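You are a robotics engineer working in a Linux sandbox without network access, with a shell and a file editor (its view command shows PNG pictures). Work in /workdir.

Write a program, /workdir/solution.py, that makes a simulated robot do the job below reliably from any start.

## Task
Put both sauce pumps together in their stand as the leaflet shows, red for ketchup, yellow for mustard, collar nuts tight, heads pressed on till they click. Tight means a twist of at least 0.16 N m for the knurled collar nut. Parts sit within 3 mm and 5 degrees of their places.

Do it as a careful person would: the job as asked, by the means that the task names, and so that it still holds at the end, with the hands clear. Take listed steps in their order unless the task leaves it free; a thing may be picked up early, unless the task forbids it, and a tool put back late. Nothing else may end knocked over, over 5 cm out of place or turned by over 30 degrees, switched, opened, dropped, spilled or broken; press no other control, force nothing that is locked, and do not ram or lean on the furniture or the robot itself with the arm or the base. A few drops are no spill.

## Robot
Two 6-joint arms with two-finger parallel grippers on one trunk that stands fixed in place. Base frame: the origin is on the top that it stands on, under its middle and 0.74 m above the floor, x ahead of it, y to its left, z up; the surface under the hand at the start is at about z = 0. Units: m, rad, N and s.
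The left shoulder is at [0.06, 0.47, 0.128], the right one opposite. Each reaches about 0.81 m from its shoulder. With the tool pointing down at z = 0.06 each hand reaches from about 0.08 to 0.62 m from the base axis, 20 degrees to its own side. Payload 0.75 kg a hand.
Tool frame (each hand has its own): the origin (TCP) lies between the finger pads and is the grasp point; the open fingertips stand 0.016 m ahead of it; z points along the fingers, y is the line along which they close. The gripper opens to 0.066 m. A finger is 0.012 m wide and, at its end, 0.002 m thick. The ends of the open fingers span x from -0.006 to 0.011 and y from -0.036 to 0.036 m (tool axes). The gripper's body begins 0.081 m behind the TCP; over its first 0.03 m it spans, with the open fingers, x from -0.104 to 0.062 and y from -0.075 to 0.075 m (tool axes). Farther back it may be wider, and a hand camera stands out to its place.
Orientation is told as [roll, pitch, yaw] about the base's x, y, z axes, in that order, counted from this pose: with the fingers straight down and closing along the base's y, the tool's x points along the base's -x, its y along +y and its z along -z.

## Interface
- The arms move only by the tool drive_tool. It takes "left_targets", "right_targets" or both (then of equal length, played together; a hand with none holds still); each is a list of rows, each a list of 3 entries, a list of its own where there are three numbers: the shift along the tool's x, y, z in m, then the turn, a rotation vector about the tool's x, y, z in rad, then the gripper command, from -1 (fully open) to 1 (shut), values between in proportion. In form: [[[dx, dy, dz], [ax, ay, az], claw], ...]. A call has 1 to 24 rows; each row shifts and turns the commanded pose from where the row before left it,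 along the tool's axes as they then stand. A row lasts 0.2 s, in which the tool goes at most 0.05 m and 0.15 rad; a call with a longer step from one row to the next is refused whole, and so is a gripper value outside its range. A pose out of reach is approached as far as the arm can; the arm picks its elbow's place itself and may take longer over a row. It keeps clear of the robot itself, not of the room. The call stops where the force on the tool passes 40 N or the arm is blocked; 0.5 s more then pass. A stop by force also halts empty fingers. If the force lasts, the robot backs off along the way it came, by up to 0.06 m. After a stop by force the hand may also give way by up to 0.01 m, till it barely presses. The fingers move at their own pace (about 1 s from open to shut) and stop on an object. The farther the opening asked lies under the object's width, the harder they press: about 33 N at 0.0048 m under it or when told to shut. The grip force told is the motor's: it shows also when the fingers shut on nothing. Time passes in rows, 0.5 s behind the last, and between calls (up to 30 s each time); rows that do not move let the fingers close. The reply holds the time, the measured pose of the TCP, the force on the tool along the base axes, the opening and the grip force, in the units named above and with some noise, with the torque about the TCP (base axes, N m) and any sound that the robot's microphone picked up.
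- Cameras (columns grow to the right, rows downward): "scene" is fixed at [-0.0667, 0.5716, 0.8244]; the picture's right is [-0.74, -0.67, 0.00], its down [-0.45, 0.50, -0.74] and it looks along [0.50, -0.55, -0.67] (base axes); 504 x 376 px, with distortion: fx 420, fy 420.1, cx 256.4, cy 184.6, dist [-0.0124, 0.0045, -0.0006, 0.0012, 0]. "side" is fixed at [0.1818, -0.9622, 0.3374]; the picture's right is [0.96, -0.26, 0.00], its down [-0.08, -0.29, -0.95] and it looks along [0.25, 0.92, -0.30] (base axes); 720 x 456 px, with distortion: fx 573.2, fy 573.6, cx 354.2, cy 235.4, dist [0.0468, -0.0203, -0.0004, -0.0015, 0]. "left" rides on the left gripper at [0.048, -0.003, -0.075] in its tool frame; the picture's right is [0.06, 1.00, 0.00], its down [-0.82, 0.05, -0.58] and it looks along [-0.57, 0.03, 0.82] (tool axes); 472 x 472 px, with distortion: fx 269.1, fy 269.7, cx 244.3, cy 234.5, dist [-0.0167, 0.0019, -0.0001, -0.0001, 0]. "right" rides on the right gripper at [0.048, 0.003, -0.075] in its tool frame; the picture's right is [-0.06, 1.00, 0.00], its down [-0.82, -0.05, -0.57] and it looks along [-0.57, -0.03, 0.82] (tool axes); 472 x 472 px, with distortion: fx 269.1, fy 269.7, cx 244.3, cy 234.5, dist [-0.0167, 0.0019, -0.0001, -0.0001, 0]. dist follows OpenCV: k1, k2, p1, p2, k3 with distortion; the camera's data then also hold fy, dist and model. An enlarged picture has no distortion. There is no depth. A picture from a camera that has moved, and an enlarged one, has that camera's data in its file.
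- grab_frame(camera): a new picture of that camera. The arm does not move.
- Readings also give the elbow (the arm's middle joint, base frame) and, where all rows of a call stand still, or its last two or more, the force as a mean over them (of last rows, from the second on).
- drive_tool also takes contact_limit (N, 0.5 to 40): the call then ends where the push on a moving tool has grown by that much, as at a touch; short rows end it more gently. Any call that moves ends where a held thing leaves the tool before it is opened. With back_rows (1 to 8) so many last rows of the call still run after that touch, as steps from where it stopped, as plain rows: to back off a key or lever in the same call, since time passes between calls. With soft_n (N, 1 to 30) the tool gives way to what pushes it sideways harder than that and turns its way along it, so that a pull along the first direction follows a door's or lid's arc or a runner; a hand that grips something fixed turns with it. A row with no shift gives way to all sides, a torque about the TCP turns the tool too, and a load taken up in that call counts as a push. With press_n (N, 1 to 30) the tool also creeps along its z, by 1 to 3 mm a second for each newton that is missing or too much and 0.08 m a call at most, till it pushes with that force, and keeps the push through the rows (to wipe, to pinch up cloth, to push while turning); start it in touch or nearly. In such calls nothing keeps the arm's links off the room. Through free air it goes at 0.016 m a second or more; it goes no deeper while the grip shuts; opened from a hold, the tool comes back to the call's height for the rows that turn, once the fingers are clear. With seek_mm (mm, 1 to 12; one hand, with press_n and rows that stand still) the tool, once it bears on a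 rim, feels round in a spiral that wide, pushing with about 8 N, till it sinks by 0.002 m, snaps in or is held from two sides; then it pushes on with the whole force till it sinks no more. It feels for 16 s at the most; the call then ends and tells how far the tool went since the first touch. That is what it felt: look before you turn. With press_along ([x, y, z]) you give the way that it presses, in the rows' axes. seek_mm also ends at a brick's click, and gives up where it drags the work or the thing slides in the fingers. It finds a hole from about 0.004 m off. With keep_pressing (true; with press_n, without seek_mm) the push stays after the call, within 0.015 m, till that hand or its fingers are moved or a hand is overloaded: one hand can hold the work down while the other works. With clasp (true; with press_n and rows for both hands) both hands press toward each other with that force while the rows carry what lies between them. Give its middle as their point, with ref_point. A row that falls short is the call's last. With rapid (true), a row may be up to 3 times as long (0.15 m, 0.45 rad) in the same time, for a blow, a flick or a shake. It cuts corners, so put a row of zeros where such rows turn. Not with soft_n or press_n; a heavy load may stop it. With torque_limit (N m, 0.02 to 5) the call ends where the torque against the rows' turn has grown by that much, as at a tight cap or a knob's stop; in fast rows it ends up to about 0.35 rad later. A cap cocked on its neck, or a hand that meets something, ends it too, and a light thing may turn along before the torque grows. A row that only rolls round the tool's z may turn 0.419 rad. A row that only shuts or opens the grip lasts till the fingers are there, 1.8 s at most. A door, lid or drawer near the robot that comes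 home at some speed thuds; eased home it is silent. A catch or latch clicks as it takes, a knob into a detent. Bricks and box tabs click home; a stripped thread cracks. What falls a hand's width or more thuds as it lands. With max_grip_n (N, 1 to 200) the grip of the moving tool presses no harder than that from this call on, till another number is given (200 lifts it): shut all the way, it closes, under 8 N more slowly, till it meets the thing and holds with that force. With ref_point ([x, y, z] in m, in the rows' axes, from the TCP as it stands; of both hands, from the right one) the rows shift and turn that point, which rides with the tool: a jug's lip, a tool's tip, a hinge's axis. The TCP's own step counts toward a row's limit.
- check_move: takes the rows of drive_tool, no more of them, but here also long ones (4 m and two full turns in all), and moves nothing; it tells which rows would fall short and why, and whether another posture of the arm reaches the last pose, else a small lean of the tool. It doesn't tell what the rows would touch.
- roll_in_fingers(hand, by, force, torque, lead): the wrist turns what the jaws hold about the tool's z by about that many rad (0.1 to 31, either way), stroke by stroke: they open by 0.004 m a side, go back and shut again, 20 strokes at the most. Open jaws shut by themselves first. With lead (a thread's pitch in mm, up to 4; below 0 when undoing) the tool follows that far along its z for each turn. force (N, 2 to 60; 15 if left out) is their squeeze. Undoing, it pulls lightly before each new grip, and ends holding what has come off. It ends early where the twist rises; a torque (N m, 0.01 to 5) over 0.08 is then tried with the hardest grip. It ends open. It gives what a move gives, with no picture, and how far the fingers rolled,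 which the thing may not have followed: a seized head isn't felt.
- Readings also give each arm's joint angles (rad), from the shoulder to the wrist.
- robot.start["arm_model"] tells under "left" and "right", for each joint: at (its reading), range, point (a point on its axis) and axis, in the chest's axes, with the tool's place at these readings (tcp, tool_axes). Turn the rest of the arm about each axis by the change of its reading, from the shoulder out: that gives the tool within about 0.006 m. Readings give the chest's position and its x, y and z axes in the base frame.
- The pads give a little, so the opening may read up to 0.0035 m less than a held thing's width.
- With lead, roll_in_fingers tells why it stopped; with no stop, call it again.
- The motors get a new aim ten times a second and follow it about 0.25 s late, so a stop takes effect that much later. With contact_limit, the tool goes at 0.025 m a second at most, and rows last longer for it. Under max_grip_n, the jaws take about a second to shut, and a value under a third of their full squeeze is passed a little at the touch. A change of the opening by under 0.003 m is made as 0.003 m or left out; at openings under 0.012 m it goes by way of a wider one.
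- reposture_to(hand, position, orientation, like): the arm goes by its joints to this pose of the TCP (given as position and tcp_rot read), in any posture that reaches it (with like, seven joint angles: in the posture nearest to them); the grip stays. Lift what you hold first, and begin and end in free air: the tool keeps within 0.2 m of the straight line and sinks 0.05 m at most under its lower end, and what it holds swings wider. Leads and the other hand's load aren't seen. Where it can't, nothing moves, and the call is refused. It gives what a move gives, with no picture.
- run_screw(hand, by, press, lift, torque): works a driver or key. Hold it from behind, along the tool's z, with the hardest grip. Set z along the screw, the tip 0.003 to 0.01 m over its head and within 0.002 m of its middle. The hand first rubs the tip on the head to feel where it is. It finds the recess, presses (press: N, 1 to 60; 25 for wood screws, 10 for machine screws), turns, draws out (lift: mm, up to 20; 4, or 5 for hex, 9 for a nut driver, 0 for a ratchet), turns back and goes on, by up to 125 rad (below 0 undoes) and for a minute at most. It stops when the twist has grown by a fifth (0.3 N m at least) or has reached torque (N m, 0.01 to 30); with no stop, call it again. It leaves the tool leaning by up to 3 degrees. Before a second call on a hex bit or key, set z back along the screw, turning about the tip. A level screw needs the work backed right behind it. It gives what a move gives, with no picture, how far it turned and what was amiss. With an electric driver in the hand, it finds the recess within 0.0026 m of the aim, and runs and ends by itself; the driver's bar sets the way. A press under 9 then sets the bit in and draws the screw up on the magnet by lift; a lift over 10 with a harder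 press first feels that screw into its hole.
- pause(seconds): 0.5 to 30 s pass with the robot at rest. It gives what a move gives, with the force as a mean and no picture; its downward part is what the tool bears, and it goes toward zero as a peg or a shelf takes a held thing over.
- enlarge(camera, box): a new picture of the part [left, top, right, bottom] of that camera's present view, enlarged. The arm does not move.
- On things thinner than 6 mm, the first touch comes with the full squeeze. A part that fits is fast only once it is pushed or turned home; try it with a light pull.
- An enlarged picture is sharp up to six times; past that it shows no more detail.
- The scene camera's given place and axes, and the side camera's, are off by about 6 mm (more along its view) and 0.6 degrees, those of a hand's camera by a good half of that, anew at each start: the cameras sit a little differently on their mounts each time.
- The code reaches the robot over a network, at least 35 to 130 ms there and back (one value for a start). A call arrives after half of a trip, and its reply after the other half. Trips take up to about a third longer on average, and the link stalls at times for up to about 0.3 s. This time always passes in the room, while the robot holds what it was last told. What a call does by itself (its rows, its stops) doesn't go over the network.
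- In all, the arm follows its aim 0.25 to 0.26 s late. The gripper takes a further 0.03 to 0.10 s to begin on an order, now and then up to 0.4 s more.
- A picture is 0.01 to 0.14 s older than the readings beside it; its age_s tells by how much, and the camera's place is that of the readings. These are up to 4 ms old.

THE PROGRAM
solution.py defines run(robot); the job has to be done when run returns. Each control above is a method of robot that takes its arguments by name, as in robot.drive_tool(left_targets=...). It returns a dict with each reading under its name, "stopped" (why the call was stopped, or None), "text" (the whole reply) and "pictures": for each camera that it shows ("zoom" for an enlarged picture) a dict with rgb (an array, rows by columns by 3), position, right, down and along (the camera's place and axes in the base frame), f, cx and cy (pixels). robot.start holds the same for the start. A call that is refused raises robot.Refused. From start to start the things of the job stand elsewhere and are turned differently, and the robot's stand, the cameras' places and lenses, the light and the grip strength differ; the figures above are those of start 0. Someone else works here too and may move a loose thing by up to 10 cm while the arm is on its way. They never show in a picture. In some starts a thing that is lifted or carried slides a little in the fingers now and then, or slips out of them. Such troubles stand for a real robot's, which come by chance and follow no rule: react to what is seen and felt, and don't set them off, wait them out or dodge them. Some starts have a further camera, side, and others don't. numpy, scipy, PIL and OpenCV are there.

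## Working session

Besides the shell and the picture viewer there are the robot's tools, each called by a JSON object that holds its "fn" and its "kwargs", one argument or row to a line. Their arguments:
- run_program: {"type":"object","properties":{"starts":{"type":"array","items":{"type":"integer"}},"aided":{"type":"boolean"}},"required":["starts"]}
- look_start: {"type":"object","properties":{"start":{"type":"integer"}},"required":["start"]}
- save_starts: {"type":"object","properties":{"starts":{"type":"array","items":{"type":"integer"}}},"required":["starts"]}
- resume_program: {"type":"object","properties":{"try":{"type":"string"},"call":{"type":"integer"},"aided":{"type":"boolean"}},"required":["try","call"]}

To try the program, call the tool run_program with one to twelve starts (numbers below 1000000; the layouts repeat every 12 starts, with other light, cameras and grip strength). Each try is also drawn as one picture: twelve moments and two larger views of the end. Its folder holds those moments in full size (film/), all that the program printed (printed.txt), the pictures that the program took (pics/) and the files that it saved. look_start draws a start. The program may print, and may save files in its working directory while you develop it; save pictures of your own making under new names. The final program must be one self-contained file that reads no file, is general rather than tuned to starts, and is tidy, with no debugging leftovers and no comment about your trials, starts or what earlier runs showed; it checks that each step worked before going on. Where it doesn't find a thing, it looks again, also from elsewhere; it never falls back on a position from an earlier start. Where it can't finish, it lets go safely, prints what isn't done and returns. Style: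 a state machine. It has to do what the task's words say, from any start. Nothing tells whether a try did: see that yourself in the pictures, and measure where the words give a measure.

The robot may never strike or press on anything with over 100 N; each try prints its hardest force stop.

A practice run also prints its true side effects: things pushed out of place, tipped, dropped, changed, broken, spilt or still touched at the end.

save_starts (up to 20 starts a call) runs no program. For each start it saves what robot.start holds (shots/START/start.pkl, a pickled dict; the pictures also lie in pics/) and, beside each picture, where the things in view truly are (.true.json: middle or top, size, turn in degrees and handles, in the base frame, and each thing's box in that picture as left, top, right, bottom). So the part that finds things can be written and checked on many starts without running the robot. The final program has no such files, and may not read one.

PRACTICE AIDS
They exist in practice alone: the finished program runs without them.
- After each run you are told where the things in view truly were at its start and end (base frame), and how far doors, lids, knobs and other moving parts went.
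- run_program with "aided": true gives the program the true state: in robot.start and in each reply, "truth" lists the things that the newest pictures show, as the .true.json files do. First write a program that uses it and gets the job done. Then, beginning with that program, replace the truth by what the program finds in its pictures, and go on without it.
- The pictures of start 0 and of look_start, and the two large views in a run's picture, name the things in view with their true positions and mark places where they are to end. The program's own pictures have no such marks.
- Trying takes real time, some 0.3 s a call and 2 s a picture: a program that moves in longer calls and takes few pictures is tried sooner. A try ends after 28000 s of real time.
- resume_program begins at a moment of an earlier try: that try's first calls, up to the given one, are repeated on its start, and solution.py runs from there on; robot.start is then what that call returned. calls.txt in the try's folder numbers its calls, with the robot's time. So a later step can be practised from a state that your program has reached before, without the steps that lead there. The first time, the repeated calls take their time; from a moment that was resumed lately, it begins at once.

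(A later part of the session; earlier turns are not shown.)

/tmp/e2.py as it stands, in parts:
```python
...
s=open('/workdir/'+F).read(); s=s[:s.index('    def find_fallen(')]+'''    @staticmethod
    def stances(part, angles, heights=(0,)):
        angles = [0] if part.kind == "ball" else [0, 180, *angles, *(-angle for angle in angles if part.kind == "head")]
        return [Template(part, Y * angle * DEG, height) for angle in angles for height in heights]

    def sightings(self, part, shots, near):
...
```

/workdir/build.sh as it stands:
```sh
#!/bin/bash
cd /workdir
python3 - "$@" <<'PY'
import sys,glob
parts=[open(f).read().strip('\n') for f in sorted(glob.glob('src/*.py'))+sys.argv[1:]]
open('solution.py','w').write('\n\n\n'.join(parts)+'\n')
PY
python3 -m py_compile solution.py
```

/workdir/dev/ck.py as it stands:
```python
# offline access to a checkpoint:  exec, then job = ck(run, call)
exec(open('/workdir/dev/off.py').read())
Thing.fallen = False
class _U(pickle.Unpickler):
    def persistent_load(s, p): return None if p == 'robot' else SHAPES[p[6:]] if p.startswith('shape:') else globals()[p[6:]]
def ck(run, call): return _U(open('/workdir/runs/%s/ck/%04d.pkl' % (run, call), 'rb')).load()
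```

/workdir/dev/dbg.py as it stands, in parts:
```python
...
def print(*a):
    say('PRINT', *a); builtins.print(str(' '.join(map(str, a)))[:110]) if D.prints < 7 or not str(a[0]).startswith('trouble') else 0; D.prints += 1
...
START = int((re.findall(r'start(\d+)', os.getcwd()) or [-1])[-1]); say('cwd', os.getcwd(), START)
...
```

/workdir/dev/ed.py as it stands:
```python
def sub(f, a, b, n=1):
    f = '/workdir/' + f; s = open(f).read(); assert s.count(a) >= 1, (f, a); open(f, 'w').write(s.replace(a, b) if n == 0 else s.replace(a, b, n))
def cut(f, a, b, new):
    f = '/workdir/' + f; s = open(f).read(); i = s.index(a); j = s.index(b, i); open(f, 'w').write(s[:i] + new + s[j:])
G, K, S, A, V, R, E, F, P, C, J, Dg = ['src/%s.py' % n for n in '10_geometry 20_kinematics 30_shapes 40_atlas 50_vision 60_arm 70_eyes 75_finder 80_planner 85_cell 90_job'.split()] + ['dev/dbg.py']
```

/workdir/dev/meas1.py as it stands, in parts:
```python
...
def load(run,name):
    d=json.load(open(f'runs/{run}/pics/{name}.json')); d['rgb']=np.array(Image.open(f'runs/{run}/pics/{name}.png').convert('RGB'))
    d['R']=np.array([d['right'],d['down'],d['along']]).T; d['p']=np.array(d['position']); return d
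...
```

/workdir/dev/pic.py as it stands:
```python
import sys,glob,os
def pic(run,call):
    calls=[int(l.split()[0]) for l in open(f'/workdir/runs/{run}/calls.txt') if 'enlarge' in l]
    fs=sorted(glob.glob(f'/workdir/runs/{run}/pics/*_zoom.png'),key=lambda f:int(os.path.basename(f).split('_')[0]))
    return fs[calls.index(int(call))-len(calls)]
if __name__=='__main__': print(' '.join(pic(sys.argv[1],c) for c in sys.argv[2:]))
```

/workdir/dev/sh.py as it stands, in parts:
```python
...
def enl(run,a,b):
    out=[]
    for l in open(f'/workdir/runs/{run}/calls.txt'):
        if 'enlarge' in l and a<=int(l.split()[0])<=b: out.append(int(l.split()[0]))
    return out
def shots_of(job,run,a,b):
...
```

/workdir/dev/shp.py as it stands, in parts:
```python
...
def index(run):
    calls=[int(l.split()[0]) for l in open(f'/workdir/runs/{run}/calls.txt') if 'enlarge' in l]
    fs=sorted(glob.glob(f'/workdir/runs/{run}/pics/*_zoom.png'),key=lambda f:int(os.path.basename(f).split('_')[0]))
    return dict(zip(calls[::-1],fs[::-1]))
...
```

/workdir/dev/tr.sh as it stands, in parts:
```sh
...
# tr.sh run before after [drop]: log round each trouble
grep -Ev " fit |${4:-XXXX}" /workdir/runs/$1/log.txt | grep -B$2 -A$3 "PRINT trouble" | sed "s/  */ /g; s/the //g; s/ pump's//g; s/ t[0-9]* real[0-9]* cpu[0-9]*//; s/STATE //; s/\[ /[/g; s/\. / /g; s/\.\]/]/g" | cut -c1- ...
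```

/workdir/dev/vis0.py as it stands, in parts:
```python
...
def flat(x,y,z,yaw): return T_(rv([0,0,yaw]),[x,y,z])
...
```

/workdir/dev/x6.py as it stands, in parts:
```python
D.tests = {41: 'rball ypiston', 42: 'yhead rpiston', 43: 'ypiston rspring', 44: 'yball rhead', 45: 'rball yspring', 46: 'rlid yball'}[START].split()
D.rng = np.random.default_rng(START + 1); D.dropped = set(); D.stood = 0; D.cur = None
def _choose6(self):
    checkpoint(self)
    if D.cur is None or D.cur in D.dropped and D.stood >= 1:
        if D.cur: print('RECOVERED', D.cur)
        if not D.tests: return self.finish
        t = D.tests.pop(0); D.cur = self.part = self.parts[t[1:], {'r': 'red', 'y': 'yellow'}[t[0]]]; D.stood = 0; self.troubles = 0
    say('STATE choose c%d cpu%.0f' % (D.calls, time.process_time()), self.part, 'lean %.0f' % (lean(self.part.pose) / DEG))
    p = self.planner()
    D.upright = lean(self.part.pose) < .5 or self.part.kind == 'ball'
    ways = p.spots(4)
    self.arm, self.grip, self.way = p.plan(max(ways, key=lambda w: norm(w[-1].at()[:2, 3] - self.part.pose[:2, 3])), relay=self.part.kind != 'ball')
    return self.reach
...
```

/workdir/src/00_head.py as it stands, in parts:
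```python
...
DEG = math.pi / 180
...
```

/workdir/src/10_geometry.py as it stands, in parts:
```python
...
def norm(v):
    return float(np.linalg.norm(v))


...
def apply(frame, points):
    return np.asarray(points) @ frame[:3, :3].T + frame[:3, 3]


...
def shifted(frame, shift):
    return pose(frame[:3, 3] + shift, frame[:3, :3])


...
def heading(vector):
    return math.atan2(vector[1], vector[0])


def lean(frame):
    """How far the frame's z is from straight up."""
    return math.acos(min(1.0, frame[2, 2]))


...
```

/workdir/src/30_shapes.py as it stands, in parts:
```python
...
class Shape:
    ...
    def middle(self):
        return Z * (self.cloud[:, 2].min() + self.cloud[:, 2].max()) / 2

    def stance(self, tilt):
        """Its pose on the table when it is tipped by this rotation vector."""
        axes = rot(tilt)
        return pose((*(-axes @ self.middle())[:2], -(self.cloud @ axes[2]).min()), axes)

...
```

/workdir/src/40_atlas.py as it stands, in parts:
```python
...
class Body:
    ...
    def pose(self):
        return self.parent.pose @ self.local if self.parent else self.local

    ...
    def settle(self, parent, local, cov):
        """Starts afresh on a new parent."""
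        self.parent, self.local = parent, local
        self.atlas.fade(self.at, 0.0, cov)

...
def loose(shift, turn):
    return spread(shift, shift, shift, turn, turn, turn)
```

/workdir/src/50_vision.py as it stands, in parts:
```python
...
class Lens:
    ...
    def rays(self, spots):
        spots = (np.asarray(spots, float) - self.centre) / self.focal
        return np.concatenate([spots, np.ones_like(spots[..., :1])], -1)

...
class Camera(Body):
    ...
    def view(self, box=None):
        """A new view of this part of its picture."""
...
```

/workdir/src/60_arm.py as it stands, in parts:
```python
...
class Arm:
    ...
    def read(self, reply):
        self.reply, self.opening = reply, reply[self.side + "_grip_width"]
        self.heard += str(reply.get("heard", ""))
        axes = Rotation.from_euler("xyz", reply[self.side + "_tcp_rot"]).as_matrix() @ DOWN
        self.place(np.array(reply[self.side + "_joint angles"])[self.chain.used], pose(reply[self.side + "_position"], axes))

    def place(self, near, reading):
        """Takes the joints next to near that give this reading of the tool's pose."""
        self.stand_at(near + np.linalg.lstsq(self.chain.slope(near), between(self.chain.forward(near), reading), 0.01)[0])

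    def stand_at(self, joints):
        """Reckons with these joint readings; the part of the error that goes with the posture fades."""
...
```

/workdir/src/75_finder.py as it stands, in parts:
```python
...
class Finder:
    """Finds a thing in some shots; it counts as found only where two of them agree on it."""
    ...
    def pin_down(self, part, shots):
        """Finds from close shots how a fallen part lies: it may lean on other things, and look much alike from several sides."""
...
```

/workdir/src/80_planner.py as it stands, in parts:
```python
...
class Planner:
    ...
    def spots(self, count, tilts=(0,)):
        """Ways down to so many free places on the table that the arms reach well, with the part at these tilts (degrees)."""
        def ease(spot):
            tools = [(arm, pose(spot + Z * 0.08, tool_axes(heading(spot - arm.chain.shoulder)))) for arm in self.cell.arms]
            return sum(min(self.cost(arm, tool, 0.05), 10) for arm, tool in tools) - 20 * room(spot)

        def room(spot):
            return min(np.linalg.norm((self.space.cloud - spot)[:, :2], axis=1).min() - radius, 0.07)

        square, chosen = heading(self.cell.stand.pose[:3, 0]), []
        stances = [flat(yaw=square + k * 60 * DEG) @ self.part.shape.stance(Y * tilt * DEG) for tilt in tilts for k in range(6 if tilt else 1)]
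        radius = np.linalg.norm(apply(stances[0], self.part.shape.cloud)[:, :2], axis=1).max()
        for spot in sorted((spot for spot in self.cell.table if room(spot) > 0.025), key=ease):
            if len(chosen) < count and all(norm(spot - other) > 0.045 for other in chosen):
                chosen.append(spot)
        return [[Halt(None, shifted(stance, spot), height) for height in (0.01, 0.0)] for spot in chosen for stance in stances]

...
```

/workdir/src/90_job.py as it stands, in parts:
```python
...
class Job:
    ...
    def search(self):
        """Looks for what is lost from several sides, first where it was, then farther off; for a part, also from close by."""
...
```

```bash
cd /workdir && python3 - <<'E'
exec(open('dev/ed.py').read())
sub(P, '''        square, chosen = heading(self.cell.stand.pose[:3, 0]), []
        stances = [flat(yaw=square + k * 60 * DEG) @ self.part.shape.stance(Y * tilt * DEG) for tilt in tilts for k in range(6 if tilt else 1)]
        radius = np.linalg.norm(apply(stances[0], self.part.shape.cloud)[:, :2], axis=1).max()
        for spot in sorted((spot for spot in self.cell.table if room(spot) > 0.025), key=ease):
''', '''        def centred(stance):
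            cloud = apply(stance, shape.cloud)
            return shifted(stance, (cloud.min(0) + cloud.max(0)) * (-0.5, -0.5, 0))

        shape, square, chosen = self.part.shape, heading(self.cell.stand.pose[:3, 0]), []
        stances = [flat(yaw=square + k * 60 * DEG) @ centred(shape.stance(Y * tilt * DEG)) for tilt in tilts for k in range(6 if tilt else 1)]
        radius = np.linalg.norm(apply(stances[0], shape.cloud)[:, :2], axis=1).max()
        for spot in sorted((spot for spot in self.cell.table if room(spot) > 0.012), key=ease):
''')
sub(P, "for arm, tool in tools) - 20 * room(spot)", "for arm, tool in tools) + 0.1 / room(spot)")
cut('dev/x6.py', "D.tests = ", "[START]", "D.tests = {41: 'rhead yjar', 42: 'yhead rpiston', 43: 'yhead rlid', 44: 'rhead yspring', 45: 'yhead rbarrel', 46: 'rhead ylid'}")
E
./build.sh dev/dbg.py dev/x6.py; python3 dev/m7.py 2>&1 | tail -3; cat dev/m7.py | head -30
```

```text
exec(open('/workdir/dev/ck.py').read())
def tl(t): return math.copysign(math.acos(np.clip(-t[2,2],-1,1))/DEG,-t[2,0])
for spec in sys.argv[1:]:
    run,c=spec.split(':'); job=ck(run,int(c)); cell=job.cell; part=job.part; part.fallen=True; job.steps=[('set in',part.kind,part.colour)]; out=[]; t0=time.process_time()
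    try:
        for _ in range(4):
            job.choose(); w=job.way; held=job.planner().bring(job.arm,inv(job.grip),w)[1]; tool=part.pose@job.grip; arm=job.arm
            out.append('%s%.0f>%.0f lat %.0f gap %.1f pad %.0f %s'%(arm.side[0],tl(tool),tl(w[-1].at()@inv(held)),math.asin(tool[2,1])/DEG,job.planner().space.gap(tool)*1e3,apply(job.grip,PAD)[2]*1e3,'lie' if lean(w[0].mouth)>1 else 'up'))
            arm.opening=wide(part); cell.space(arm).route(arm,job.over_part(hover(part.kind)))
            if lean(w[0].mouth)<1: break
            part.settle(None,w[-1].at(),loose(.001,.01))
    except Trouble as e: out.append('FAIL '+str(e))
    print(spec,part.kind,out,'cpu %.0f'%(time.process_time()-t0),flush=True)
```

{"fn": "run_program", "kwargs": {
  "starts": [41,42,43,44,45,46],
  "aided": true
}}

```text
start 41: the program ran to its end; ended at 361 s after 197 calls; force stops 0; side effects: none; picture: runs/039_start41/film.png
truly, at the start (base frame, m): pump stand middle [0.326, -0.21, 0.021], turned -72.0 degrees; sauce jar middle [0.339, 0.009, 0.04], turned -92.0 degrees; jar lid middle [0.132, -0.052, 0.014], turned -86.0 degrees; pump barrel middle [0.427, 0.148, 0.057], turned -66.0 degrees; valve ball middle [0.482, 0.02, 0.022], turned -66.0 degrees; pump spring middle [0.447, 0.102, 0.033], turned -66.0 degrees; red piston middle [0.465, 0.06, 0.049], turned -66.0 degrees; sauce jar middle [0.366, -0.405, 0.04], turned -86.0 degrees; jar lid middle [0.164, -0.31, 0.014], turned -90.0 degrees; pump barrel middle [0.459, -0.518, 0.057], turned -95.0 degrees; valve ball middle [0.471, -0.378, 0.022], turned -95.0 degrees; pump spring middle [0.463, -0.468, 0.033], turned -95.0 degrees; yellow piston middle [0.467, -0.422, 0.049],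 turned -95.0 degrees; knurled collar nut middle [0.339, 0.104, 0.013], turned -96.0 degrees; red pump head middle [0.194, 0.046, 0.012], turned -113.0 degrees; knurled collar nut middle [0.365, -0.525, 0.013], turned -126.0 degrees
truly, at the end (base frame, m): pump stand middle [0.326, -0.21, 0.021], turned -72.0 degrees; sauce jar middle [0.339, 0.009, 0.04], turned -92.0 degrees; jar lid middle [0.132, -0.052, 0.014], turned -86.0 degrees; pump barrel middle [0.427, 0.148, 0.057], turned -66.0 degrees; valve ball middle [0.664, 0.18, 0.007], turned -48.0 degrees; pump spring middle [0.447, 0.102, 0.033], turned -66.0 degrees; red piston middle [0.465, 0.06, 0.049], turned -66.0 degrees; sauce jar middle [0.395, -0.365, 0.04], turned -60.0 degrees; jar lid middle [0.164, -0.31, 0.014], turned -90.0 degrees; pump barrel middle [0.459, -0.518, 0.057], turned -95.0 degrees; valve ball middle [0.471, -0.378, 0.022], turned -95.0 degrees; pump spring middle [0.463, -0.468, 0.033], turned -95.0 degrees; yellow piston middle [0.467, -0.422, 0.049], turned -95.0 degrees; knurled collar nut middle [0.339, 0.104, 0.013], turned -96.0 degrees; red pump head middle [0.471, -0.154, 0.012], turned -70.0 degrees; knurled collar nut middle [0.365, -0.525, 0.013], turned -126.0 degrees
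trouble: dropped on purpose
RECOVERED the red pump's head
trouble: dropped on purpose
trouble: no arm can move the yellow pump's jar
trouble: no arm can move the yellow pump's jar
trouble: no arm can move the yellow pump's jar
trouble: no arm can move the yellow pump's jar
GAVE UP the yellow pump's jar
not done: set in red jar, set in yellow jar, set in red lid, set in yellow lid, set in red barrel, set in yell

start 42: the program ran to its end; ended at 336 s after 177 calls; force stops 0; side effects: none; picture: runs/039_start42/film.png
truly, at the start (base frame, m): pump stand middle [0.271, -0.207, 0.021], turned -93.0 degrees; sauce jar middle [0.332, 0.027, 0.04], turned -85.0 degrees; jar lid middle [0.129, -0.099, 0.014], turned -99.0 degrees; pump barrel middle [0.456, 0.084, 0.057], turned -101.0 degrees; valve ball middle [0.43, -0.053, 0.022], turned -101.0 degrees; pump spring middle [0.447, 0.035, 0.033], turned -101.0 degrees; red piston middle [0.438, -0.01, 0.049], turned -101.0 degrees; sauce jar middle [0.334, -0.407, 0.04], turned -93.0 degrees; jar lid middle [0.225, -0.39, 0.014], turned -101.0 degrees; pump barrel middle [0.427, -0.4, 0.057], turned -87.0 degrees; valve ball middle [0.419, -0.26, 0.022], turned -87.0 degrees; pump spring middle [0.424, -0.35, 0.033], turned -87.0 degrees; yellow piston middle [0.421, -0.304, 0.049], turned -87.0 degrees; knurled collar nut middle [0.338, 0.131, 0.013], turned -79.0 degrees; red pump head middle [0.219, 0.095, 0.012], turned -93.0 degrees; knurled collar nut middle [0.433, -0.509, 0.013], turned -92.0 degrees
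truly, at the end (base frame, m): pump stand middle [0.271, -0.207, 0.021], turned -93.0 degrees; sauce jar middle [0.332, 0.027, 0.04], turned -85.0 degrees; jar lid middle [0.129, -0.099, 0.014], turned -99.0 degrees; pump barrel middle [0.456, 0.085, 0.057], turned -101.0 degrees; valve ball middle [0.43, -0.052, 0.022], turned -101.0 degrees; pump spring middle [0.447, 0.036, 0.033], turned -101.0 degrees; red piston middle [0.225, 0.053, 0.044], turned -74.0 degrees; sauce jar middle [0.334, -0.407, 0.04], turned -93.0 degrees; jar lid middle [0.225, -0.39, 0.014], turned -101.0 degrees; pump barrel middle [0.427, -0.4, 0.057], turned -87.0 degrees; valve ball middle [0.419, -0.26, 0.022], turned -87.0 degrees; pump spring middle [0.424, -0.35, 0.033], turned -87.0 degrees; yellow piston middle [0.421, -0.304, 0.049], turned -87.0 degrees; knurled collar nut middle [0.338, 0.131, 0.013], turned -79.0 degrees; red pump head middle [0.219, 0.095, 0.012], turned -93.0 degrees; knurled collar nut middle [0.433, -0.509, 0.013], turned -92.0 degrees
trouble: the yellow pump's head is not where it was
trouble: dropped on purpose
trouble: no arm can move the yellow pump's head
trouble: no arm can move the yellow pump's head
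trouble: no arm can move the yellow pump's head
trouble: no arm can move the yellow pump's head
trouble: no arm can move the yellow pump's head
GAVE UP the yellow pump's head
RECOVERED the red pump's piston
not done: set in red jar, set in yellow jar, set in red lid, set in yellow lid, set in red barrel, set in yell

start 43: the program ran to its end; ended at 618 s after 310 calls; force stops 0; side effects: none; picture: runs/039_start43/film.png
truly, at the start (base frame, m): pump stand middle [0.279, -0.183, 0.021], turned -85.0 degrees; sauce jar middle [0.35, -0.005, 0.04], turned -93.0 degrees; jar lid middle [0.133, -0.029, 0.014], turned -105.0 degrees; pump barrel middle [0.449, 0.073, 0.057], turned -97.0 degrees; valve ball middle [0.431, -0.065, 0.022], turned -97.0 degrees; pump spring middle [0.443, 0.024, 0.033], turned -97.0 degrees; red piston middle [0.437, -0.022, 0.049], turned -97.0 degrees; sauce jar middle [0.337, -0.391, 0.04], turned -56.0 degrees; jar lid middle [0.205, -0.387, 0.014], turned -54.0 degrees; pump barrel middle [0.458, -0.417, 0.057], turned -91.0 degrees; valve ball middle [0.461, -0.277, 0.022], turned -91.0 degrees; pump spring middle [0.459, -0.367, 0.033], turned -91.0 degrees; yellow piston middle [0.46, -0.321, 0.049], turned -91.0 degrees; knurled collar nut middle [0.326, 0.123, 0.013], turned -109.0 degrees; red pump head middle [0.11, 0.065, 0.012], turned -86.0 degrees; knurled collar nut middle [0.459, -0.518, 0.013], turned -74.0 degrees
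truly, at the end (base frame, m): pump stand middle [0.279, -0.183, 0.021], turned -85.0 degrees; sauce jar middle [0.35, -0.005, 0.04], turned -93.0 degrees; jar lid middle [0.228, 0.024, 0.014], turned -85.0 degrees; pump barrel middle [0.449, 0.073, 0.057], turned -97.0 degrees; valve ball middle [0.431, -0.065, 0.022], turned -97.0 degrees; pump spring middle [0.443, 0.024, 0.033], turned -97.0 degrees; red piston middle [0.437, -0.022, 0.049], turned -97.0 degrees; sauce jar middle [0.337, -0.391, 0.04], turned -56.0 degrees; jar lid middle [0.205, -0.387, 0.014], turned -54.0 degrees; pump barrel middle [0.458, -0.417, 0.057], turned -91.0 degrees; valve ball middle [0.461, -0.277, 0.022], turned -91.0 degrees; pump spring middle [0.459, -0.367, 0.033], turned -91.0 degrees; yellow piston middle [0.46, -0.321, 0.049], turned -91.0 degrees; red pump head middle [0.11, 0.065, 0.012], turned -86.0 degrees; knurled collar nut middle [0.459, -0.518, 0.013], turned -74.0 degrees; yellow pump head middle [0.426, -0.473, 0.012], turned -74.0 degrees
trouble: dropped on purpose
trouble: no arm can move the yellow pump's head
trouble: no arm can move the yellow pump's head
trouble: no arm can move the yellow pump's head
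trouble: no arm can move the yellow pump's head
trouble: no arm can move the yellow pump's head
trouble: no arm can move the yellow pump's head
GAVE UP the yellow pump's head
RECOVERED the red pump's lid
not done: set in red jar, set in yellow jar, set in red lid, set in yellow lid, set in red barrel, set in yell

start 44: the program ran to its end; ended at 709 s after 399 calls; force stops 1, the hardest at 42 N; side effects: none; picture: runs/039_start44/film.png
truly, at the start (base frame, m): pump stand middle [0.399, -0.15, 0.021], turned -87.0 degrees; sauce jar middle [0.378, 0.024, 0.04], turned -86.0 degrees; jar lid middle [0.259, 0.036, 0.014], turned -100.0 degrees; pump barrel middle [0.464, 0.16, 0.057], turned -84.0 degrees; valve ball middle [0.478, 0.021, 0.022], turned -84.0 degrees; pump spring middle [0.469, 0.11, 0.033], turned -84.0 degrees; red piston middle [0.473, 0.064, 0.049], turned -84.0 degrees; sauce jar middle [0.365, -0.372, 0.04], turned -88.0 degrees; jar lid middle [0.241, -0.252, 0.014], turned -56.0 degrees; pump barrel middle [0.499, -0.443, 0.057], turned -81.0 degrees; valve ball middle [0.476, -0.305, 0.022], turned -81.0 degrees; pump spring middle [0.491, -0.393, 0.033], turned -81.0 degrees; yellow piston middle [0.483, -0.348, 0.049], turned -81.0 degrees; knurled collar nut middle [0.362, 0.143, 0.013], turned -91.0 degrees; red pump head middle [0.228, 0.179, 0.012], turned -115.0 degrees; knurled collar nut middle [0.378, -0.509, 0.013], turned -98.0 degrees
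truly, at the end (base frame, m): pump stand middle [0.399, -0.15, 0.021], turned -87.0 degrees; sauce jar middle [0.378, 0.024, 0.04], turned -86.0 degrees; jar lid middle [0.259, 0.036, 0.014], turned -100.0 degrees; pump barrel middle [0.464, 0.16, 0.057], turned -84.0 degrees; valve ball middle [0.478, 0.021, 0.022], turned -84.0 degrees; pump spring middle [0.469, 0.11, 0.033], turned -84.0 degrees; red piston middle [0.473, 0.064, 0.049], turned -84.0 degrees; sauce jar middle [0.365, -0.372, 0.04], turned -88.0 degrees; jar lid middle [0.241, -0.252, 0.014], turned -56.0 degrees; pump barrel middle [0.498, -0.443, 0.057], turned -80.0 degrees; valve ball middle [0.474, -0.305, 0.022], turned -80.0 degrees; pump spring middle [0.253, 0.153, 0.028], turned -75.0 degrees; yellow piston middle [0.482, -0.348, 0.049], turned -80.0 degrees; knurled collar nut middle [0.362, 0.143, 0.013], turned -91.0 degrees; red pump head middle [0.254, -0.399, 0.012], turned -87.0 degrees; knurled collar nut middle [0.378, -0.509, 0.013], turned -98.0 degrees
trouble: dropped on purpose
trouble: the red pump's head is not where it was
trouble: the right arm was stopped: stopped in row 4 (right hand): the force on the tool passed its limit at 4
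trouble: no room to take the red pump's head this way
trouble: the red pump's head is not where it was
RECOVERED the red pump's head
trouble: dropped on purpose
RECOVERED the yellow pump's spring
not done: set in red jar, set in yellow jar, set in red lid, set in yellow lid, set in red barrel, set in yell

start 45: the program ran to its end; ended at 370 s after 227 calls; force stops 0; side effects: none; picture: runs/039_start45/film.png
truly, at the start (base frame, m): pump stand middle [0.357, -0.211, 0.021], turned -112.0 degrees; sauce jar middle [0.364, 0.002, 0.04], turned -91.0 degrees; jar lid middle [0.16, -0.117, 0.014], turned -98.0 degrees; pump barrel middle [0.468, 0.158, 0.057], turned -95.0 degrees; valve ball middle [0.457, 0.019, 0.022], turned -95.0 degrees; pump spring middle [0.464, 0.109, 0.033], turned -95.0 degrees; red piston middle [0.461, 0.063, 0.049], turned -95.0 degrees; sauce jar middle [0.373, -0.407, 0.04], turned -94.0 degrees; jar lid middle [0.149, -0.267, 0.014], turned -120.0 degrees; pump barrel middle [0.465, -0.52, 0.057], turned -86.0 degrees; valve ball middle [0.456, -0.38, 0.022], turned -86.0 degrees; pump spring middle [0.462, -0.47, 0.033], turned -86.0 degrees; yellow piston middle [0.459, -0.424, 0.049], turned -86.0 degrees; knurled collar nut middle [0.37, 0.142, 0.013], turned -53.0 degrees; red pump head middle [0.224, 0.065, 0.012], turned -80.0 degrees; knurled collar nut middle [0.34, -0.493, 0.013], turned -76.0 degrees
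truly, at the end (base frame, m): pump stand middle [0.357, -0.211, 0.021], turned -112.0 degrees; sauce jar middle [0.364, 0.002, 0.04], turned -91.0 degrees; jar lid middle [0.16, -0.117, 0.014], turned -98.0 degrees; pump barrel middle [0.203, -0.023, 0.052], turned 73.0 degrees; valve ball middle [0.457, 0.019, 0.022], turned -95.0 degrees; pump spring middle [0.464, 0.109, 0.033], turned -95.0 degrees; red piston middle [0.46, 0.063, 0.049], turned -95.0 degrees; sauce jar middle [0.373, -0.407, 0.04], turned -94.0 degrees; jar lid middle [0.149, -0.267, 0.014], turned -120.0 degrees; pump barrel middle [0.465, -0.52, 0.057], turned -86.0 degrees; valve ball middle [0.456, -0.38, 0.022], turned -86.0 degrees; pump spring middle [0.462, -0.47, 0.033], turned -86.0 degrees; yellow piston middle [0.459, -0.424, 0.049], turned -86.0 degrees; knurled collar nut middle [0.37, 0.142, 0.013], turned -53.0 degrees; red pump head middle [0.224, 0.065, 0.012], turned -80.0 degrees; knurled collar nut middle [0.34, -0.493, 0.013], turned -76.0 degrees
trouble: the yellow pump's head is not where it was
trouble: dropped on purpose
RECOVERED the yellow pump's head
trouble: dropped on purpose
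RECOVERED the red pump's barrel
not done: set in red jar, set in yellow jar, set in red lid, set in yellow lid, set in red barrel, set in yell

start 46: the program ran to its end; ended at 776 s after 357 calls; force stops 0; side effects: none; picture: runs/039_start46/film.png
truly, at the start (base frame, m): pump stand middle [0.279, -0.186, 0.021], turned -76.0 degrees; sauce jar middle [0.37, 0.027, 0.04], turned -95.0 degrees; jar lid middle [0.153, 0.017, 0.014], turned -94.0 degrees; pump barrel middle [0.479, 0.054, 0.057], turned -94.0 degrees; valve ball middle [0.469, -0.086, 0.022], turned -94.0 degrees; pump spring middle [0.475, 0.004, 0.033], turned -94.0 degrees; red piston middle [0.472, -0.042, 0.049], turned -94.0 degrees; sauce jar middle [0.316, -0.377, 0.04], turned -82.0 degrees; jar lid middle [0.206, -0.41, 0.014], turned -75.0 degrees; pump barrel middle [0.511, -0.477, 0.057], turned -71.0 degrees; valve ball middle [0.464, -0.345, 0.022], turned -71.0 degrees; pump spring middle [0.494, -0.43, 0.033], turned -71.0 degrees; yellow piston middle [0.479, -0.386, 0.049], turned -71.0 degrees; knurled collar nut middle [0.336, 0.116, 0.013], turned -68.0 degrees; red pump head middle [0.247, 0.107, 0.012], turned -83.0 degrees; knurled collar nut middle [0.371, -0.488, 0.013], turned -108.0 degrees
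truly, at the end (base frame, m): pump stand middle [0.279, -0.186, 0.021], turned -76.0 degrees; sauce jar middle [0.37, 0.027, 0.04], turned -95.0 degrees; jar lid middle [0.153, 0.017, 0.014], turned -94.0 degrees; pump barrel middle [0.479, 0.054, 0.057], turned -94.0 degrees; valve ball middle [0.469, -0.086, 0.022], turned -94.0 degrees; pump spring middle [0.475, 0.004, 0.033], turned -94.0 degrees; red piston middle [0.472, -0.042, 0.049], turned -94.0 degrees; sauce jar middle [0.316, -0.377, 0.04], turned -82.0 degrees; jar lid middle [0.203, -0.379, 0.014], turned -76.0 degrees; pump barrel middle [0.511, -0.477, 0.057], turned -71.0 degrees; valve ball middle [0.464, -0.345, 0.022], turned -71.0 degrees; pump spring middle [0.494, -0.43, 0.033], turned -71.0 degrees; yellow piston middle [0.479, -0.386, 0.049], turned -71.0 degrees; knurled collar nut middle [0.336, 0.116, 0.013], turned -68.0 degrees; red pump head middle [0.352, -0.07, 0.011], turned 90.0 degrees; knurled collar nut middle [0.371, -0.488, 0.013], turned -108.0 degrees
trouble: dropped on purpose
trouble: no arm can move the red pump's head
trouble: no arm can move the red pump's head
trouble: no arm can move the red pump's head
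trouble: no arm can move the red pump's head
trouble: no arm can move the red pump's head
trouble: no arm can move the red pump's head
GAVE UP the red pump's head
GAVE UP the yellow pump's lid
not done: set in red jar, set in yellow jar, set in red lid, set in yellow lid, set in red barrel, set in yell
```

```bash
cd /workdir && for s in 41 42 43 44 45 46; do echo == $s; grep -E "STATE (search|reach|give)|DROP|LANDED|PRINT|pin_down|TRUTH" runs/039_start$s/log.txt | grep -v "not done" | uniq | sed "s/pump's //g; s/ real[0-9]* cpu[0-9]*//" | cut -c1-150; done
```

```text
== 41
STATE reach c36 t91 the red head right tilt 0 az 23 -> (array([ 495.5, -143. ]), 0)
DROP the red head [410.3 -57.5 136.7]
  LANDED red pump head [0.526, 0.012, 0.011] 89 -94.0
PRINT trouble: dropped on purpose
STATE search c60 t128 the red head 
   pin_down the red head 4 True [543.6  -2.3  15.8] yaw -90 lean 89 cpu 20.0
STATE reach c70 t142 the red head right tilt 47 az -12 -> (array([250.7, -47.3]), 28)
  TRUTH red pump head [242. -24.  12.] yaw -173.0 tilt 0 | mine [249.8 -43.   -0. ] yaw 177.3 lean 0.1 stand [-72.0]
STATE reach c104 t202 the red head right tilt 0 az 42 -> (array([ 495.6, -143. ]), 0)
  TRUTH red pump head [ 471. -154.   12.] yaw -70.0 tilt 0 | mine [ 496.7 -142.5    0.1] yaw -70.5 lean 0.0 stand [-72.0]
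PRINT RECOVERED the red head
STATE reach c136 t241 the yellow jar right tilt 0 az 5 -> (array([250., -50.]), 0)
DROP the yellow jar [ 374.7 -278.7  125.4]
  LANDED sauce jar [0.339, 0.009, 0.04] 0 -92.0
  LANDED sauce jar [0.395, -0.365, 0.04] 86 -60.0
PRINT trouble: dropped on purpose
STATE search c160 t277 the yellow jar 
   pin_down the yellow jar 4 True [ 423.2 -396.6   42.4] yaw 31 lean 94 cpu 42.3
PRINT trouble: no arm can move the yellow jar
STATE give_up c194 t355 the yellow jar 
PRINT GAVE UP the yellow jar
== 42
STATE reach c36 t93 the yellow head right tilt 0 az -3 -> (array([246.7,  -0.9]), 0)
PRINT trouble: the yellow head is not where it was
STATE search c50 t111 the yellow head 
STATE reach c54 t117 the yellow head right tilt 0 az -16 -> (array([246.7,  -0.9]), 0)
DROP the yellow head [ 380.1 -327.   164.9]
  LANDED red pump head [0.219, 0.095, 0.012] 0 -93.0
PRINT trouble: dropped on purpose
STATE search c77 t153 the yellow head 
   pin_down the yellow head 4 True [ 346.7 -267.4   20.3] yaw 136 lean 110 cpu 18.2
PRINT trouble: no arm can move the yellow head
STATE give_up c108 t224 the yellow head 
PRINT GAVE UP the yellow head
STATE reach c110 t228 the red piston right tilt 20 az 49 -> (array([225.,  50.]), 0)
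DROP the red piston [425.  -12.6  93.2]
  LANDED red piston [0.42, -0.012, 0.064] 0 -99.0
  LANDED yellow piston [0.421, -0.304, 0.049] 0 -87.0
PRINT trouble: dropped on purpose
STATE search c135 t265 the red piston 
   pin_down the red piston 4 True [424.4 -12.6  19.1] yaw 63 lean 0 cpu 14.3
STATE reach c145 t278 the red piston right tilt 20 az 49 -> (array([225.,  50.]), 0)
  TRUTH red piston [225.  53.  44.] yaw -74.0 tilt 0 | mine [227.   51.5  -0.5] yaw -92.4 lean 0.1 stand [-93.0]
PRINT RECOVERED the red piston
== 43
STATE reach c138 t346 the yellow head right tilt 0 az 17 -> (array([221.7,  51.7]), 0)
DROP the yellow head [ 377.6 -489.8  129.7]
  LANDED red pump head [0.11, 0.065, 0.012] 0 -86.0
PRINT trouble: dropped on purpose
STATE search c162 t380 the yellow head 
   pin_down the yellow head 4 True [ 403.7 -479.7   22.8] yaw -74 lean 179 cpu 10.1
PRINT trouble: no arm can move the yellow head
STATE give_up c196 t452 the yellow head 
PRINT GAVE UP the yellow head
STATE reach c198 t457 the red lid right tilt 0 az 74 -> (array([ 300., -525.]), 0)
DROP the red lid [ 328.8 -204.8  146.1]
  LANDED jar lid [0.359, -0.196, 0.032] 40 -147.0
  LANDED jar lid [0.205, -0.387, 0.014] 0 -54.0
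PRINT trouble: dropped on purpose
STATE search c224 t498 the red lid 
   pin_down the red lid 4 True [ 350.4 -201.    21. ] yaw 32 lean 40 cpu 5.7
STATE reach c234 t512 the red lid right tilt 20 az 32 -> (array([ 300., -525.]), 0)
  TRUTH jar lid [ 305. -525.   14.] yaw -175.0 tilt 0 | mine [ 301.8 -526.    -0.2] yaw -85.0 lean 0.0 stand [-85.0]
STATE reach c271 t563 the red lid right tilt 0 az -10 -> (array([225.,  25.]), 0)
  TRUTH jar lid [228.  24.  14.] yaw -85.0 tilt 0 | mine [226.5  24.6  -0.2] yaw -85.1 lean 0.0 stand [-85.0]
PRINT RECOVERED the red lid
== 44
STATE reach c61 t136 the red head left tilt 20 az -70 -> (array([271.7, -99. ]), 0)
DROP the red head [281.9 -40.3 116.9]
  LANDED red pump head [0.349, -0.087, 0.034] 87 132.0
PRINT trouble: dropped on purpose
STATE search c85 t173 the red head 
   pin_down the red head 4 True [340.5 -65.9  23.1] yaw 118 lean 84 cpu 9.8
STATE reach c97 t199 the red head right tilt 31 az 39 -> (array([ 235.7, -117. ]), 28)
PRINT trouble: the red head is not where it was
STATE search c115 t225 the red head 
   pin_down the red head 4 True [339.1 -69.9  25.7] yaw 145 lean 95 cpu 9.4
STATE reach c125 t239 the red head right tilt 54 az 19 -> (array([ 235.6, -117. ]), 28)
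PRINT trouble: the right arm was stopped: stopped in row 4 (right hand): the force on the tool passed its limit at 42 N (the readings are from after t
STATE reach c136 t264 the red head right tilt 54 az 19 -> (array([ 257.6, -120.9]), 28)
PRINT trouble: no room to take the red head this way
STATE reach c146 t272 the red head right tilt 50 az 22 -> (array([ 257.6, -120.9]), 28)
PRINT trouble: the red head is not where it was
STATE search c157 t284 the red head 
   pin_down the red head 4 False [310.6  43.2  15.8] yaw 5 lean 90 cpu 12.3
   pin_down the red head 4 True [351.2 -78.5  23.4] yaw -55 lean 86 cpu 9.9
STATE reach c194 t373 the red head right tilt 39 az -149 -> (array([ 257.6, -120.9]), 28)
  TRUTH red pump head [255. -96.  12.] yaw -164.0 tilt 0 | mine [ 258.1 -117.6   -0.1] yaw -162.8 lean 0.0 stand [-87.0]
STATE reach c233 t428 the red head right tilt 0 az -43 -> (array([ 271.7, -399. ]), 0)
  TRUTH red pump head [ 254. -399.   12.] yaw -87.0 tilt 0 | mine [ 272.6 -399.7    0. ] yaw -88.2 lean 0.1 stand [-87.0]
PRINT RECOVERED the red head
STATE reach c267 t468 the yellow spring right tilt 30 az -80 -> (array([250., 150.]), 0)
DROP the yellow spring [ 456.7 -193.9  144.2]
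  LANDED pump spring [0.469, 0.11, 0.033] 0 -84.0
  LANDED pump spring [0.506, -0.158, 0.01] 90 -46.0
PRINT trouble: dropped on purpose
STATE search c291 t511 the yellow spring 
   pin_down the yellow spring 4 True [ 524.7 -138.3    6.4] yaw 159 lean 87 cpu 9.0
STATE reach c301 t524 the yellow spring right tilt 9 az 45 -> (array([248.7, -22. ]), 90)
  TRUTH pump spring [251. -49.  10.] yaw 3.0 tilt 90 | mine [247.  -20.8   8.5] yaw 111.1 lean 90.4 stand [-87.0]
STATE reach c333 t586 the yellow spring right tilt 45 az 93 -> (array([ 300., -475.]), 0)
  TRUTH pump spring [ 302. -473.   28.] yaw -153.0 tilt 179 | mine [ 300.5 -475.    -0.2] yaw -87.6 lean 0.0 stand [-87.0]
STATE reach c366 t646 the yellow spring right tilt 30 az 2 -> (array([250., 150.]), 0)
  TRUTH pump spring [253. 153.  28.] yaw -75.0 tilt 180 | mine [250.7 152.4  -0.1] yaw -87.3 lean 0.0 stand [-87.0]
PRINT RECOVERED the yellow spring
== 45
STATE reach c36 t87 the yellow head right tilt 0 az 58 -> (array([270.2, -33. ]), 0)
PRINT trouble: the yellow head is not where it was
STATE search c49 t101 the yellow head 
STATE reach c53 t108 the yellow head right tilt 0 az 30 -> (array([220.2, -33. ]), 0)
DROP the yellow head [ 309.8 -159.9  146.6]
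  LANDED red pump head [0.224, 0.065, 0.012] 0 -80.0
PRINT trouble: dropped on purpose
STATE search c79 t145 the yellow head 
   pin_down the yellow head 4 True [ 295.1 -144.2    4.6] yaw -136 lean 19 cpu 13.9
STATE reach c89 t160 the yellow head right tilt 29 az -5 -> (array([ 270.2, -408. ]), 0)
PRINT RECOVERED the yellow head
STATE reach c121 t212 the red barrel left tilt 0 az -34 -> (array([200. , -24.9]), 0)
DROP the red barrel [456.  189.4 116.4]
  LANDED pump barrel [0.432, 0.244, 0.016] 88 -173.0
  LANDED pump barrel [0.465, -0.52, 0.057] 0 -86.0
PRINT trouble: dropped on purpose
STATE search c145 t250 the red barrel 
   pin_down the red barrel 4 True [434.7 197.   13.3] yaw -165 lean 89 cpu 7.6
STATE reach c155 t262 the red barrel left tilt 39 az -79 -> (array([275. ,  25.1]), 0)
  TRUTH pump barrel [278.  23.  52.] yaw 75.0 tilt 0 | mine [273.9  25.2  -0.2] yaw -111.6 lean 0.0 stand [-112.0]
STATE reach c190 t324 the red barrel left tilt 0 az -67 -> (array([200. , -24.9]), 0)
  TRUTH pump barrel [203. -23.  52.] yaw 73.0 tilt 0 | mine [200.1 -22.6  -0.1] yaw -111.6 lean 0.0 stand [-112.0]
PRINT RECOVERED the red barrel
== 46
STATE reach c36 t92 the red head right tilt 20 az 53 -> (array([ 471.1, -244.8]), 0)
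DROP the red head [405.8 -98.  130.2]
  LANDED red pump head [0.352, -0.07, 0.011] 99 90.0
PRINT trouble: dropped on purpose
STATE search c60 t132 the red head 
   pin_down the red head 4 True [353.2 -46.3  17.2] yaw 94 lean 100 cpu 16.8
PRINT trouble: no arm can move the red head
STATE give_up c94 t199 the red head 
PRINT GAVE UP the red head
STATE reach c96 t202 the yellow lid right tilt 0 az 30 -> (array([ 450., -200.]), 0)
DROP the yellow lid [ 328.2 -254.4  175. ]
  LANDED jar lid [0.153, 0.017, 0.014] 0 -94.0
  LANDED jar lid [0.355, -0.267, 0.04] 39 -87.0
PRINT trouble: dropped on purpose
STATE search c119 t242 the yellow lid 
   pin_down the yellow lid 4 False [ 330.9 -283.2   40. ] yaw -76 lean 90 cpu 4.6
   pin_down the yellow lid 4 True [ 316.5 -260.3   22.6] yaw -130 lean 74 cpu 5.2
STATE reach c151 t297 the yellow lid right tilt 46 az 20 -> (array([ 200., -375.]), 0)
PRINT trouble: no room to take the yellow lid this way
STATE reach c158 t314 the yellow lid right tilt 44 az 4 -> (array([ 200., -375.]), 0)
PRINT trouble: the yellow lid is not where it was
STATE search c183 t332 the yellow lid 
   pin_down the yellow lid 4 False [ 347.3 -264.8   40. ] yaw -13 lean 90 cpu 4.7
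   pin_down the yellow lid 4 False [ 316.2 -324.4   40. ] yaw 120 lean 90 cpu 5.5
   pin_down the yellow lid 4 False [326.7 -53.3  40. ] yaw -19 lean 90 cpu 4.8
   pin_down the yellow lid 4 False [357.5   2.3  27. ] yaw -166 lean 180 cpu 7.3
   pin_down the yellow lid 4 False [  74.  -450.7   40. ] yaw 0 lean 90 cpu 5.3
   pin_down the yellow lid 4 False [  48.1 -533.2   40. ] yaw -88 lean 90 cpu 4.6
   pin_down the yellow lid 4 False [ 127.6 -405.9   40. ] yaw -139 lean 90 cpu 3.5
PRINT trouble: the yellow lid is not where it was
STATE search c284 t641 the yellow lid 
   pin_down the yellow lid 4 True [ 351.  -263.1   27.6] yaw 18 lean 38 cpu 5.6
STATE reach c294 t656 the yellow lid right tilt 28 az -18 -> (array([ 200., -375.]), 0)
  TRUTH jar lid [ 202. -378.   14.] yaw -76.0 tilt 0 | mine [ 199.9 -377.2   -0.2] yaw -76.1 lean 0.0 stand [-76.0]
STATE reach c325 t703 the yellow lid right tilt 0 az 14 -> (array([ 450., -200.]), 0)
PRINT trouble: the right arm was stopped: stopped in row 7 (right hand): the held thing left the tool; the commanded pose is now the measured one
STATE search c341 t729 the yellow lid 
   pin_down the yellow lid 4 True [ 200.7 -377.7   17. ] yaw -166 lean 180 cpu 6.2
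PRINT trouble: no arm can move the yellow lid
STATE give_up c355 t771 the yellow lid 
PRINT GAVE UP the yellow lid
```

```bash
cd /workdir && sed -n '/STATE reach c325/,/STATE choose c35/p' runs/039_start46/log.txt | grep -v "   fit" | cut -c1-170 | tail -22; cat dev/m6.py dev/sh.py dev/ck.py; ls runs/039_start46/ck | tr '\n' ' '
```

```text
STATE reach c325 t703 real1014 cpu263 the yellow pump's lid right tilt 0 az 14 -> (array([ 450., -200.]), 0)
    c327 r drive2 [ 0.5 -4.  77.5] miss [1.2 0.4 0.1] F [-0.4  1.7  3.6] w 55.7
   LOOK c328 ri stand:0.82 head:0.86 jar:0.82 lid:0.88
   LOOK c329 ri lid:0.91
    c330 r drive2 [ -1.2   0.1 -82.8] miss [-1.1  0.7 -0.2] F [ 0.4 -0.1  3.1] w 55.7
   LOOK c331 ri lid:0.84
    c332 r drive2 [  0.9  -0.8 -17.5] miss [0.2 1.2 0.4] F [0.8 0.6 3.5] w 55.7
   LOOK c333 ri lid:0.77
    c334 r drive2 [ -0.7  -1.3 -17.2] miss [1.  0.2 0.9] F [1.2 0.1 3.9] w 55.7
   LOOK c335 ri lid:0.71
STATE grasp c335 t717 real1029 cpu265 the yellow pump's lid 
  NOTE c337 ['stopped in row 7 (right hand): the held thing left the tool; the commanded pose is now the measured one']
PRINT trouble: the right arm was stopped: stopped in row 7 (right hand): the held thing left the tool; the commanded pose is now the measured one
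STATE recover c337 t722 real1035 cpu265 the yellow pump's lid 
    c340 r drive2 [ 0.  -0.  30.1] miss [-0.5  0.7 -0.5] F [-2.3  0.3 -4.5] w 46.4
STATE search c341 t729 real1041 cpu265 the yellow pump's lid 
    c342 r drive2 [-24.7   5.3 155.5] miss [ 0.6 -2.1  2.3] F [3.1 1.7 4.4] w 66.1
    c344 r drive1 [  0.1 -13.   -2.5] miss [ 0.1  0.1 -1.3] F [1.8 2.2 2.8] w 66.1
    c346 r drive1 [ 19.2  15.8 -85.4] miss [0.5 1.  0.1] F [ 0.6 -0.4  3.3] w 66.1
    c349 r drive3 [ -82.2 -102.    34.3] miss [ -2.9 -15.5   7.8] F [-0.3 -2.3  2. ] w 66.1
   pin_down the yellow pump's lid 4 True [ 200.7 -377.7   17. ] yaw -166 lean 180 cpu 6.2
STATE choose c352 cpu288 the yellow pump's lid lean 180
exec(open('/workdir/dev/sh.py').read())
import re
TRUE={('037_start41',57):(193,-32,16,88),('037_start41',126):(193,-32,16,88),('037_start41',306):(304,-433,23,90),('037_start42',60):(369,-183,28,0),('037_start42',125):(329,-25,8,94),('037_start43',83):(489,-290,11,98),('037_start43',139):(185,-21,20,20),('037_start44',83):(430,-282,37,61),('037_start45',75):(297,-22,7,0),('037_start45',459):(305,-385,16,90),('037_start46',59):(232,-50,13,180)}
for (run,c),tr in TRUE.items():
    if len(sys.argv)>1 and str(c) not in sys.argv[1:]: continue
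    log=open(f'/workdir/runs/{run}/log.txt').read(); seg=log[log.index(f'STATE search c{c} '):]; end=int(re.search(r'STATE \w+ c(\d+)',seg[10:]).group(1))
    job=ck(run,c); part=job.part; f=job.cell.finder; part.fallen=True
    calls=enl(run,c,min(end,c+95)); names=[]
    groups=[]
    for k in calls:
        p=json.load(open(pic(run,k)[:-4]+'.json')); names.append(min(job.cell.eyes.fixed,key=lambda x:norm(x.pose[:3,3]-p['position'])) if any(norm(x.pose[:3,3]-p['position'])<.05 for x in job.cell.eyes.fixed) else None)
    idx=[i for i,n in enumerate(names) if n is job.cell.eyes.fixed[0]]
    for i in (idx[:1] if part.kind=='ball' else idx[:2]+idx[2:][-1:]):
        job=ck(run,c); part=job.part; f=job.cell.finder; part.fallen=True
        shots=shots_of(job,run,calls[i-2],calls[i+len(job.cell.eyes.fixed)-1]); s=shots[1]; s.arm.stand_at(s.joints); cam=s.arm.camera.pose
        ray=cam[:3,:3]@s.view.rays(s.view.size/2); place=cam[:3,3]-ray*(cam[2,3]-.015)/ray[2]
        part.settle(None,flat(*place[:2]),loose(.01,.1)); ms=[]
        def merit(s,*a):
            m=_m(s,*a); ms.append((round(m,2),round(lean(part.pose)/DEG),round(norm(apply(part.pose,part.shape.middle())*1e3-tr[:3])))); return m
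        _m=globals().setdefault('_m0',Finder.merit); Finder.merit=merit
        t=time.process_time(); r=f.pin_down(part,shots); ms.sort(reverse=True)
        print(run[-2:],calls[i],part.kind,tr[3],'aim off %.0f'%norm(place[:2]*1e3-tr[:2]),r,len(ms),ms[:2],'other',[m for m in ms if abs(m[1]-ms[0][1])>12 or abs(m[2]-ms[0][2])>6][:2],'cpu %.0f'%(time.process_time()-t),flush=True)
exec(open('/workdir/dev/ck.py').read())
sys.path.insert(0,'/workdir/dev'); from pic import pic
def enl(run,a,b):
    out=[]
    for l in open(f'/workdir/runs/{run}/calls.txt'):
        if 'enlarge' in l and a<=int(l.split()[0])<=b: out.append(int(l.split()[0]))
    return out
def shots_of(job,run,a,b):
    cell=job.cell; moves={c:r for c,k,x,r in pickle.load(open(f'/workdir/runs/{run}/moves.pkl','rb'))}; shots=[]
    for c in enl(run,a,b):
        p=load(pic(run,c)); r=moves[max(k for k in moves if k<c)]
        for x in cell.arms: x.read(r)
        cam=min([x.camera for x in cell.arms]+cell.eyes.fixed,key=lambda k:norm(k.pose[:3,3]-p['position']))
        arm=cam.parent or shots[-1].arm
        if cam.parent: arm.place(arm.joints,picture_pose(p)@inv(cam.mount))
        v=View(p,cam); v.n=c; shots.append(Shot(arm,arm.joints,v))
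    return shots
# offline access to a checkpoint:  exec, then job = ck(run, call)
exec(open('/workdir/dev/off.py').read())
Thing.fallen = False
class _U(pickle.Unpickler):
    def persistent_load(s, p): return None if p == 'robot' else SHAPES[p[6:]] if p.startswith('shape:') else globals()[p[6:]]
def ck(run, call): return _U(open('/workdir/runs/%s/ck/%04d.pkl' % (run, call), 'rb')).load()
0036.pkl 0056.pkl 0060.pkl 0070.pkl 0073.pkl 0076.pkl 0079.pkl 0082.pkl 0085.pkl 0088.pkl 0091.pkl 0094.pkl 0096.pkl 0115.pkl 0119.pkl 0151.pkl 0155.pkl 0158.pkl 0179.pkl 0183.pkl 0280.pkl 0284.pkl 0294.pkl 0325.pkl 0337.pkl 0341.pkl 0352.pkl 0355.pkl 0356.pkl 
```

```bash
cd /workdir && cat > dev/m8.py <<'E'
# m8.py RUN:CALL[:k] ... -> pin_down candidates for the k-th examine after that search checkpoint
exec(open('/workdir/dev/sh.py').read())
import re
_m=Finder.merit
for spec in sys.argv[1:]:
    run,c,*k=spec.split(':'); c=int(c); k=int(k[0]) if k else 0
    log=open(f'/workdir/runs/{run}/log.txt').read(); seg=log[log.index(f'STATE search c{c} '):]; end=int(re.search(r'STATE \w+ c(\d+)',seg[10:]).group(1))
    job=ck(run,c); part=job.lost or job.part; f=job.cell.finder; part.fallen=True
    calls=enl(run,c,min(end,c+95)); idx=[]
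    for i,n in enumerate(calls):
        p=json.load(open(pic(run,n)[:-4]+'.json'))
        if norm(job.cell.eyes.fixed[0].pose[:3,3]-p['position'])<.05: idx.append(i)
    i=idx[k]
    shots=shots_of(job,run,calls[i-2],calls[i+len(job.cell.eyes.fixed)-1]); s=shots[1]; s.arm.stand_at(s.joints); cam=s.arm.camera.pose
    ray=cam[:3,:3]@s.view.rays(s.view.size/2); place=cam[:3,3]-ray*(cam[2,3]-.015)/ray[2]
    part.settle(None,flat(*place[:2]),loose(.01,.1)); ms=[]
    def merit(s,*a):
        m=_m(s,*a); ms.append((round(float(m),2),round(lean(part.pose)/DEG),round(apply(part.pose,part.shape.cloud)[:,2].min()*1e3))); return m
    Finder.merit=merit
    t=time.process_time(); r=f.pin_down(part,shots); ms.sort(reverse=True); top=[]
    for m in ms:
        if all(abs(m[1]-o[1])>8 or abs(m[2]-o[2])>4 for o in top): top.append(m)
    print(spec,part.kind,[s.view.n for s in shots],r,'lean %.0f'%(lean(part.pose)/DEG),apply(part.pose,part.shape.middle())*1e3,len(ms),top[:5],'cpu %.0f'%(time.process_time()-t),flush=True)
E
python3 dev/m8.py 039_start46:341 039_start46:119:1 039_start46:183 038_start45:220; python3 dev/pic.py 039_start46 347 350 351 352
```

```text
039_start46:341 lid [347, 350, 351, 352] True lean 180 [ 200.8 -377.7    3.5] 11 [(0.9, 180, -10), (0.84, 0, -1), (0.54, 170, -13), (0.42, 156, -10), (0.39, 26, -16)] cpu 10
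039_start46:119:1 lid [147, 149, 150, 151] True lean 74 [ 328.6 -258.9   28.4] 6 [(0.53, 74, -23), (0.3, 166, -16), (0.29, 150, 1), (0.26, 47, -15), (0.25, 178, -30)] cpu 11
039_start46:183 lid [189, 191, 192, 193] True lean 36 [ 362.7 -264.4   29.1] 3 [(0.53, 36, -9), (0.31, 118, -2)] cpu 8
038_start45:220 spring [227, 229, 230, 231] True lean 92 [ 414.5 -455.7    8. ] 33 [(0.69, 92, -3), (0.59, 7, -4), (0.58, 7, 1), (0.56, 172, -5), (0.56, 104, 0)] cpu 11
/workdir/runs/039_start46/pics/390_zoom.png /workdir/runs/039_start46/pics/393_zoom.png /workdir/runs/039_start46/pics/394_zoom.png /workdir/runs/039_start46/pics/395_zoom.png
```

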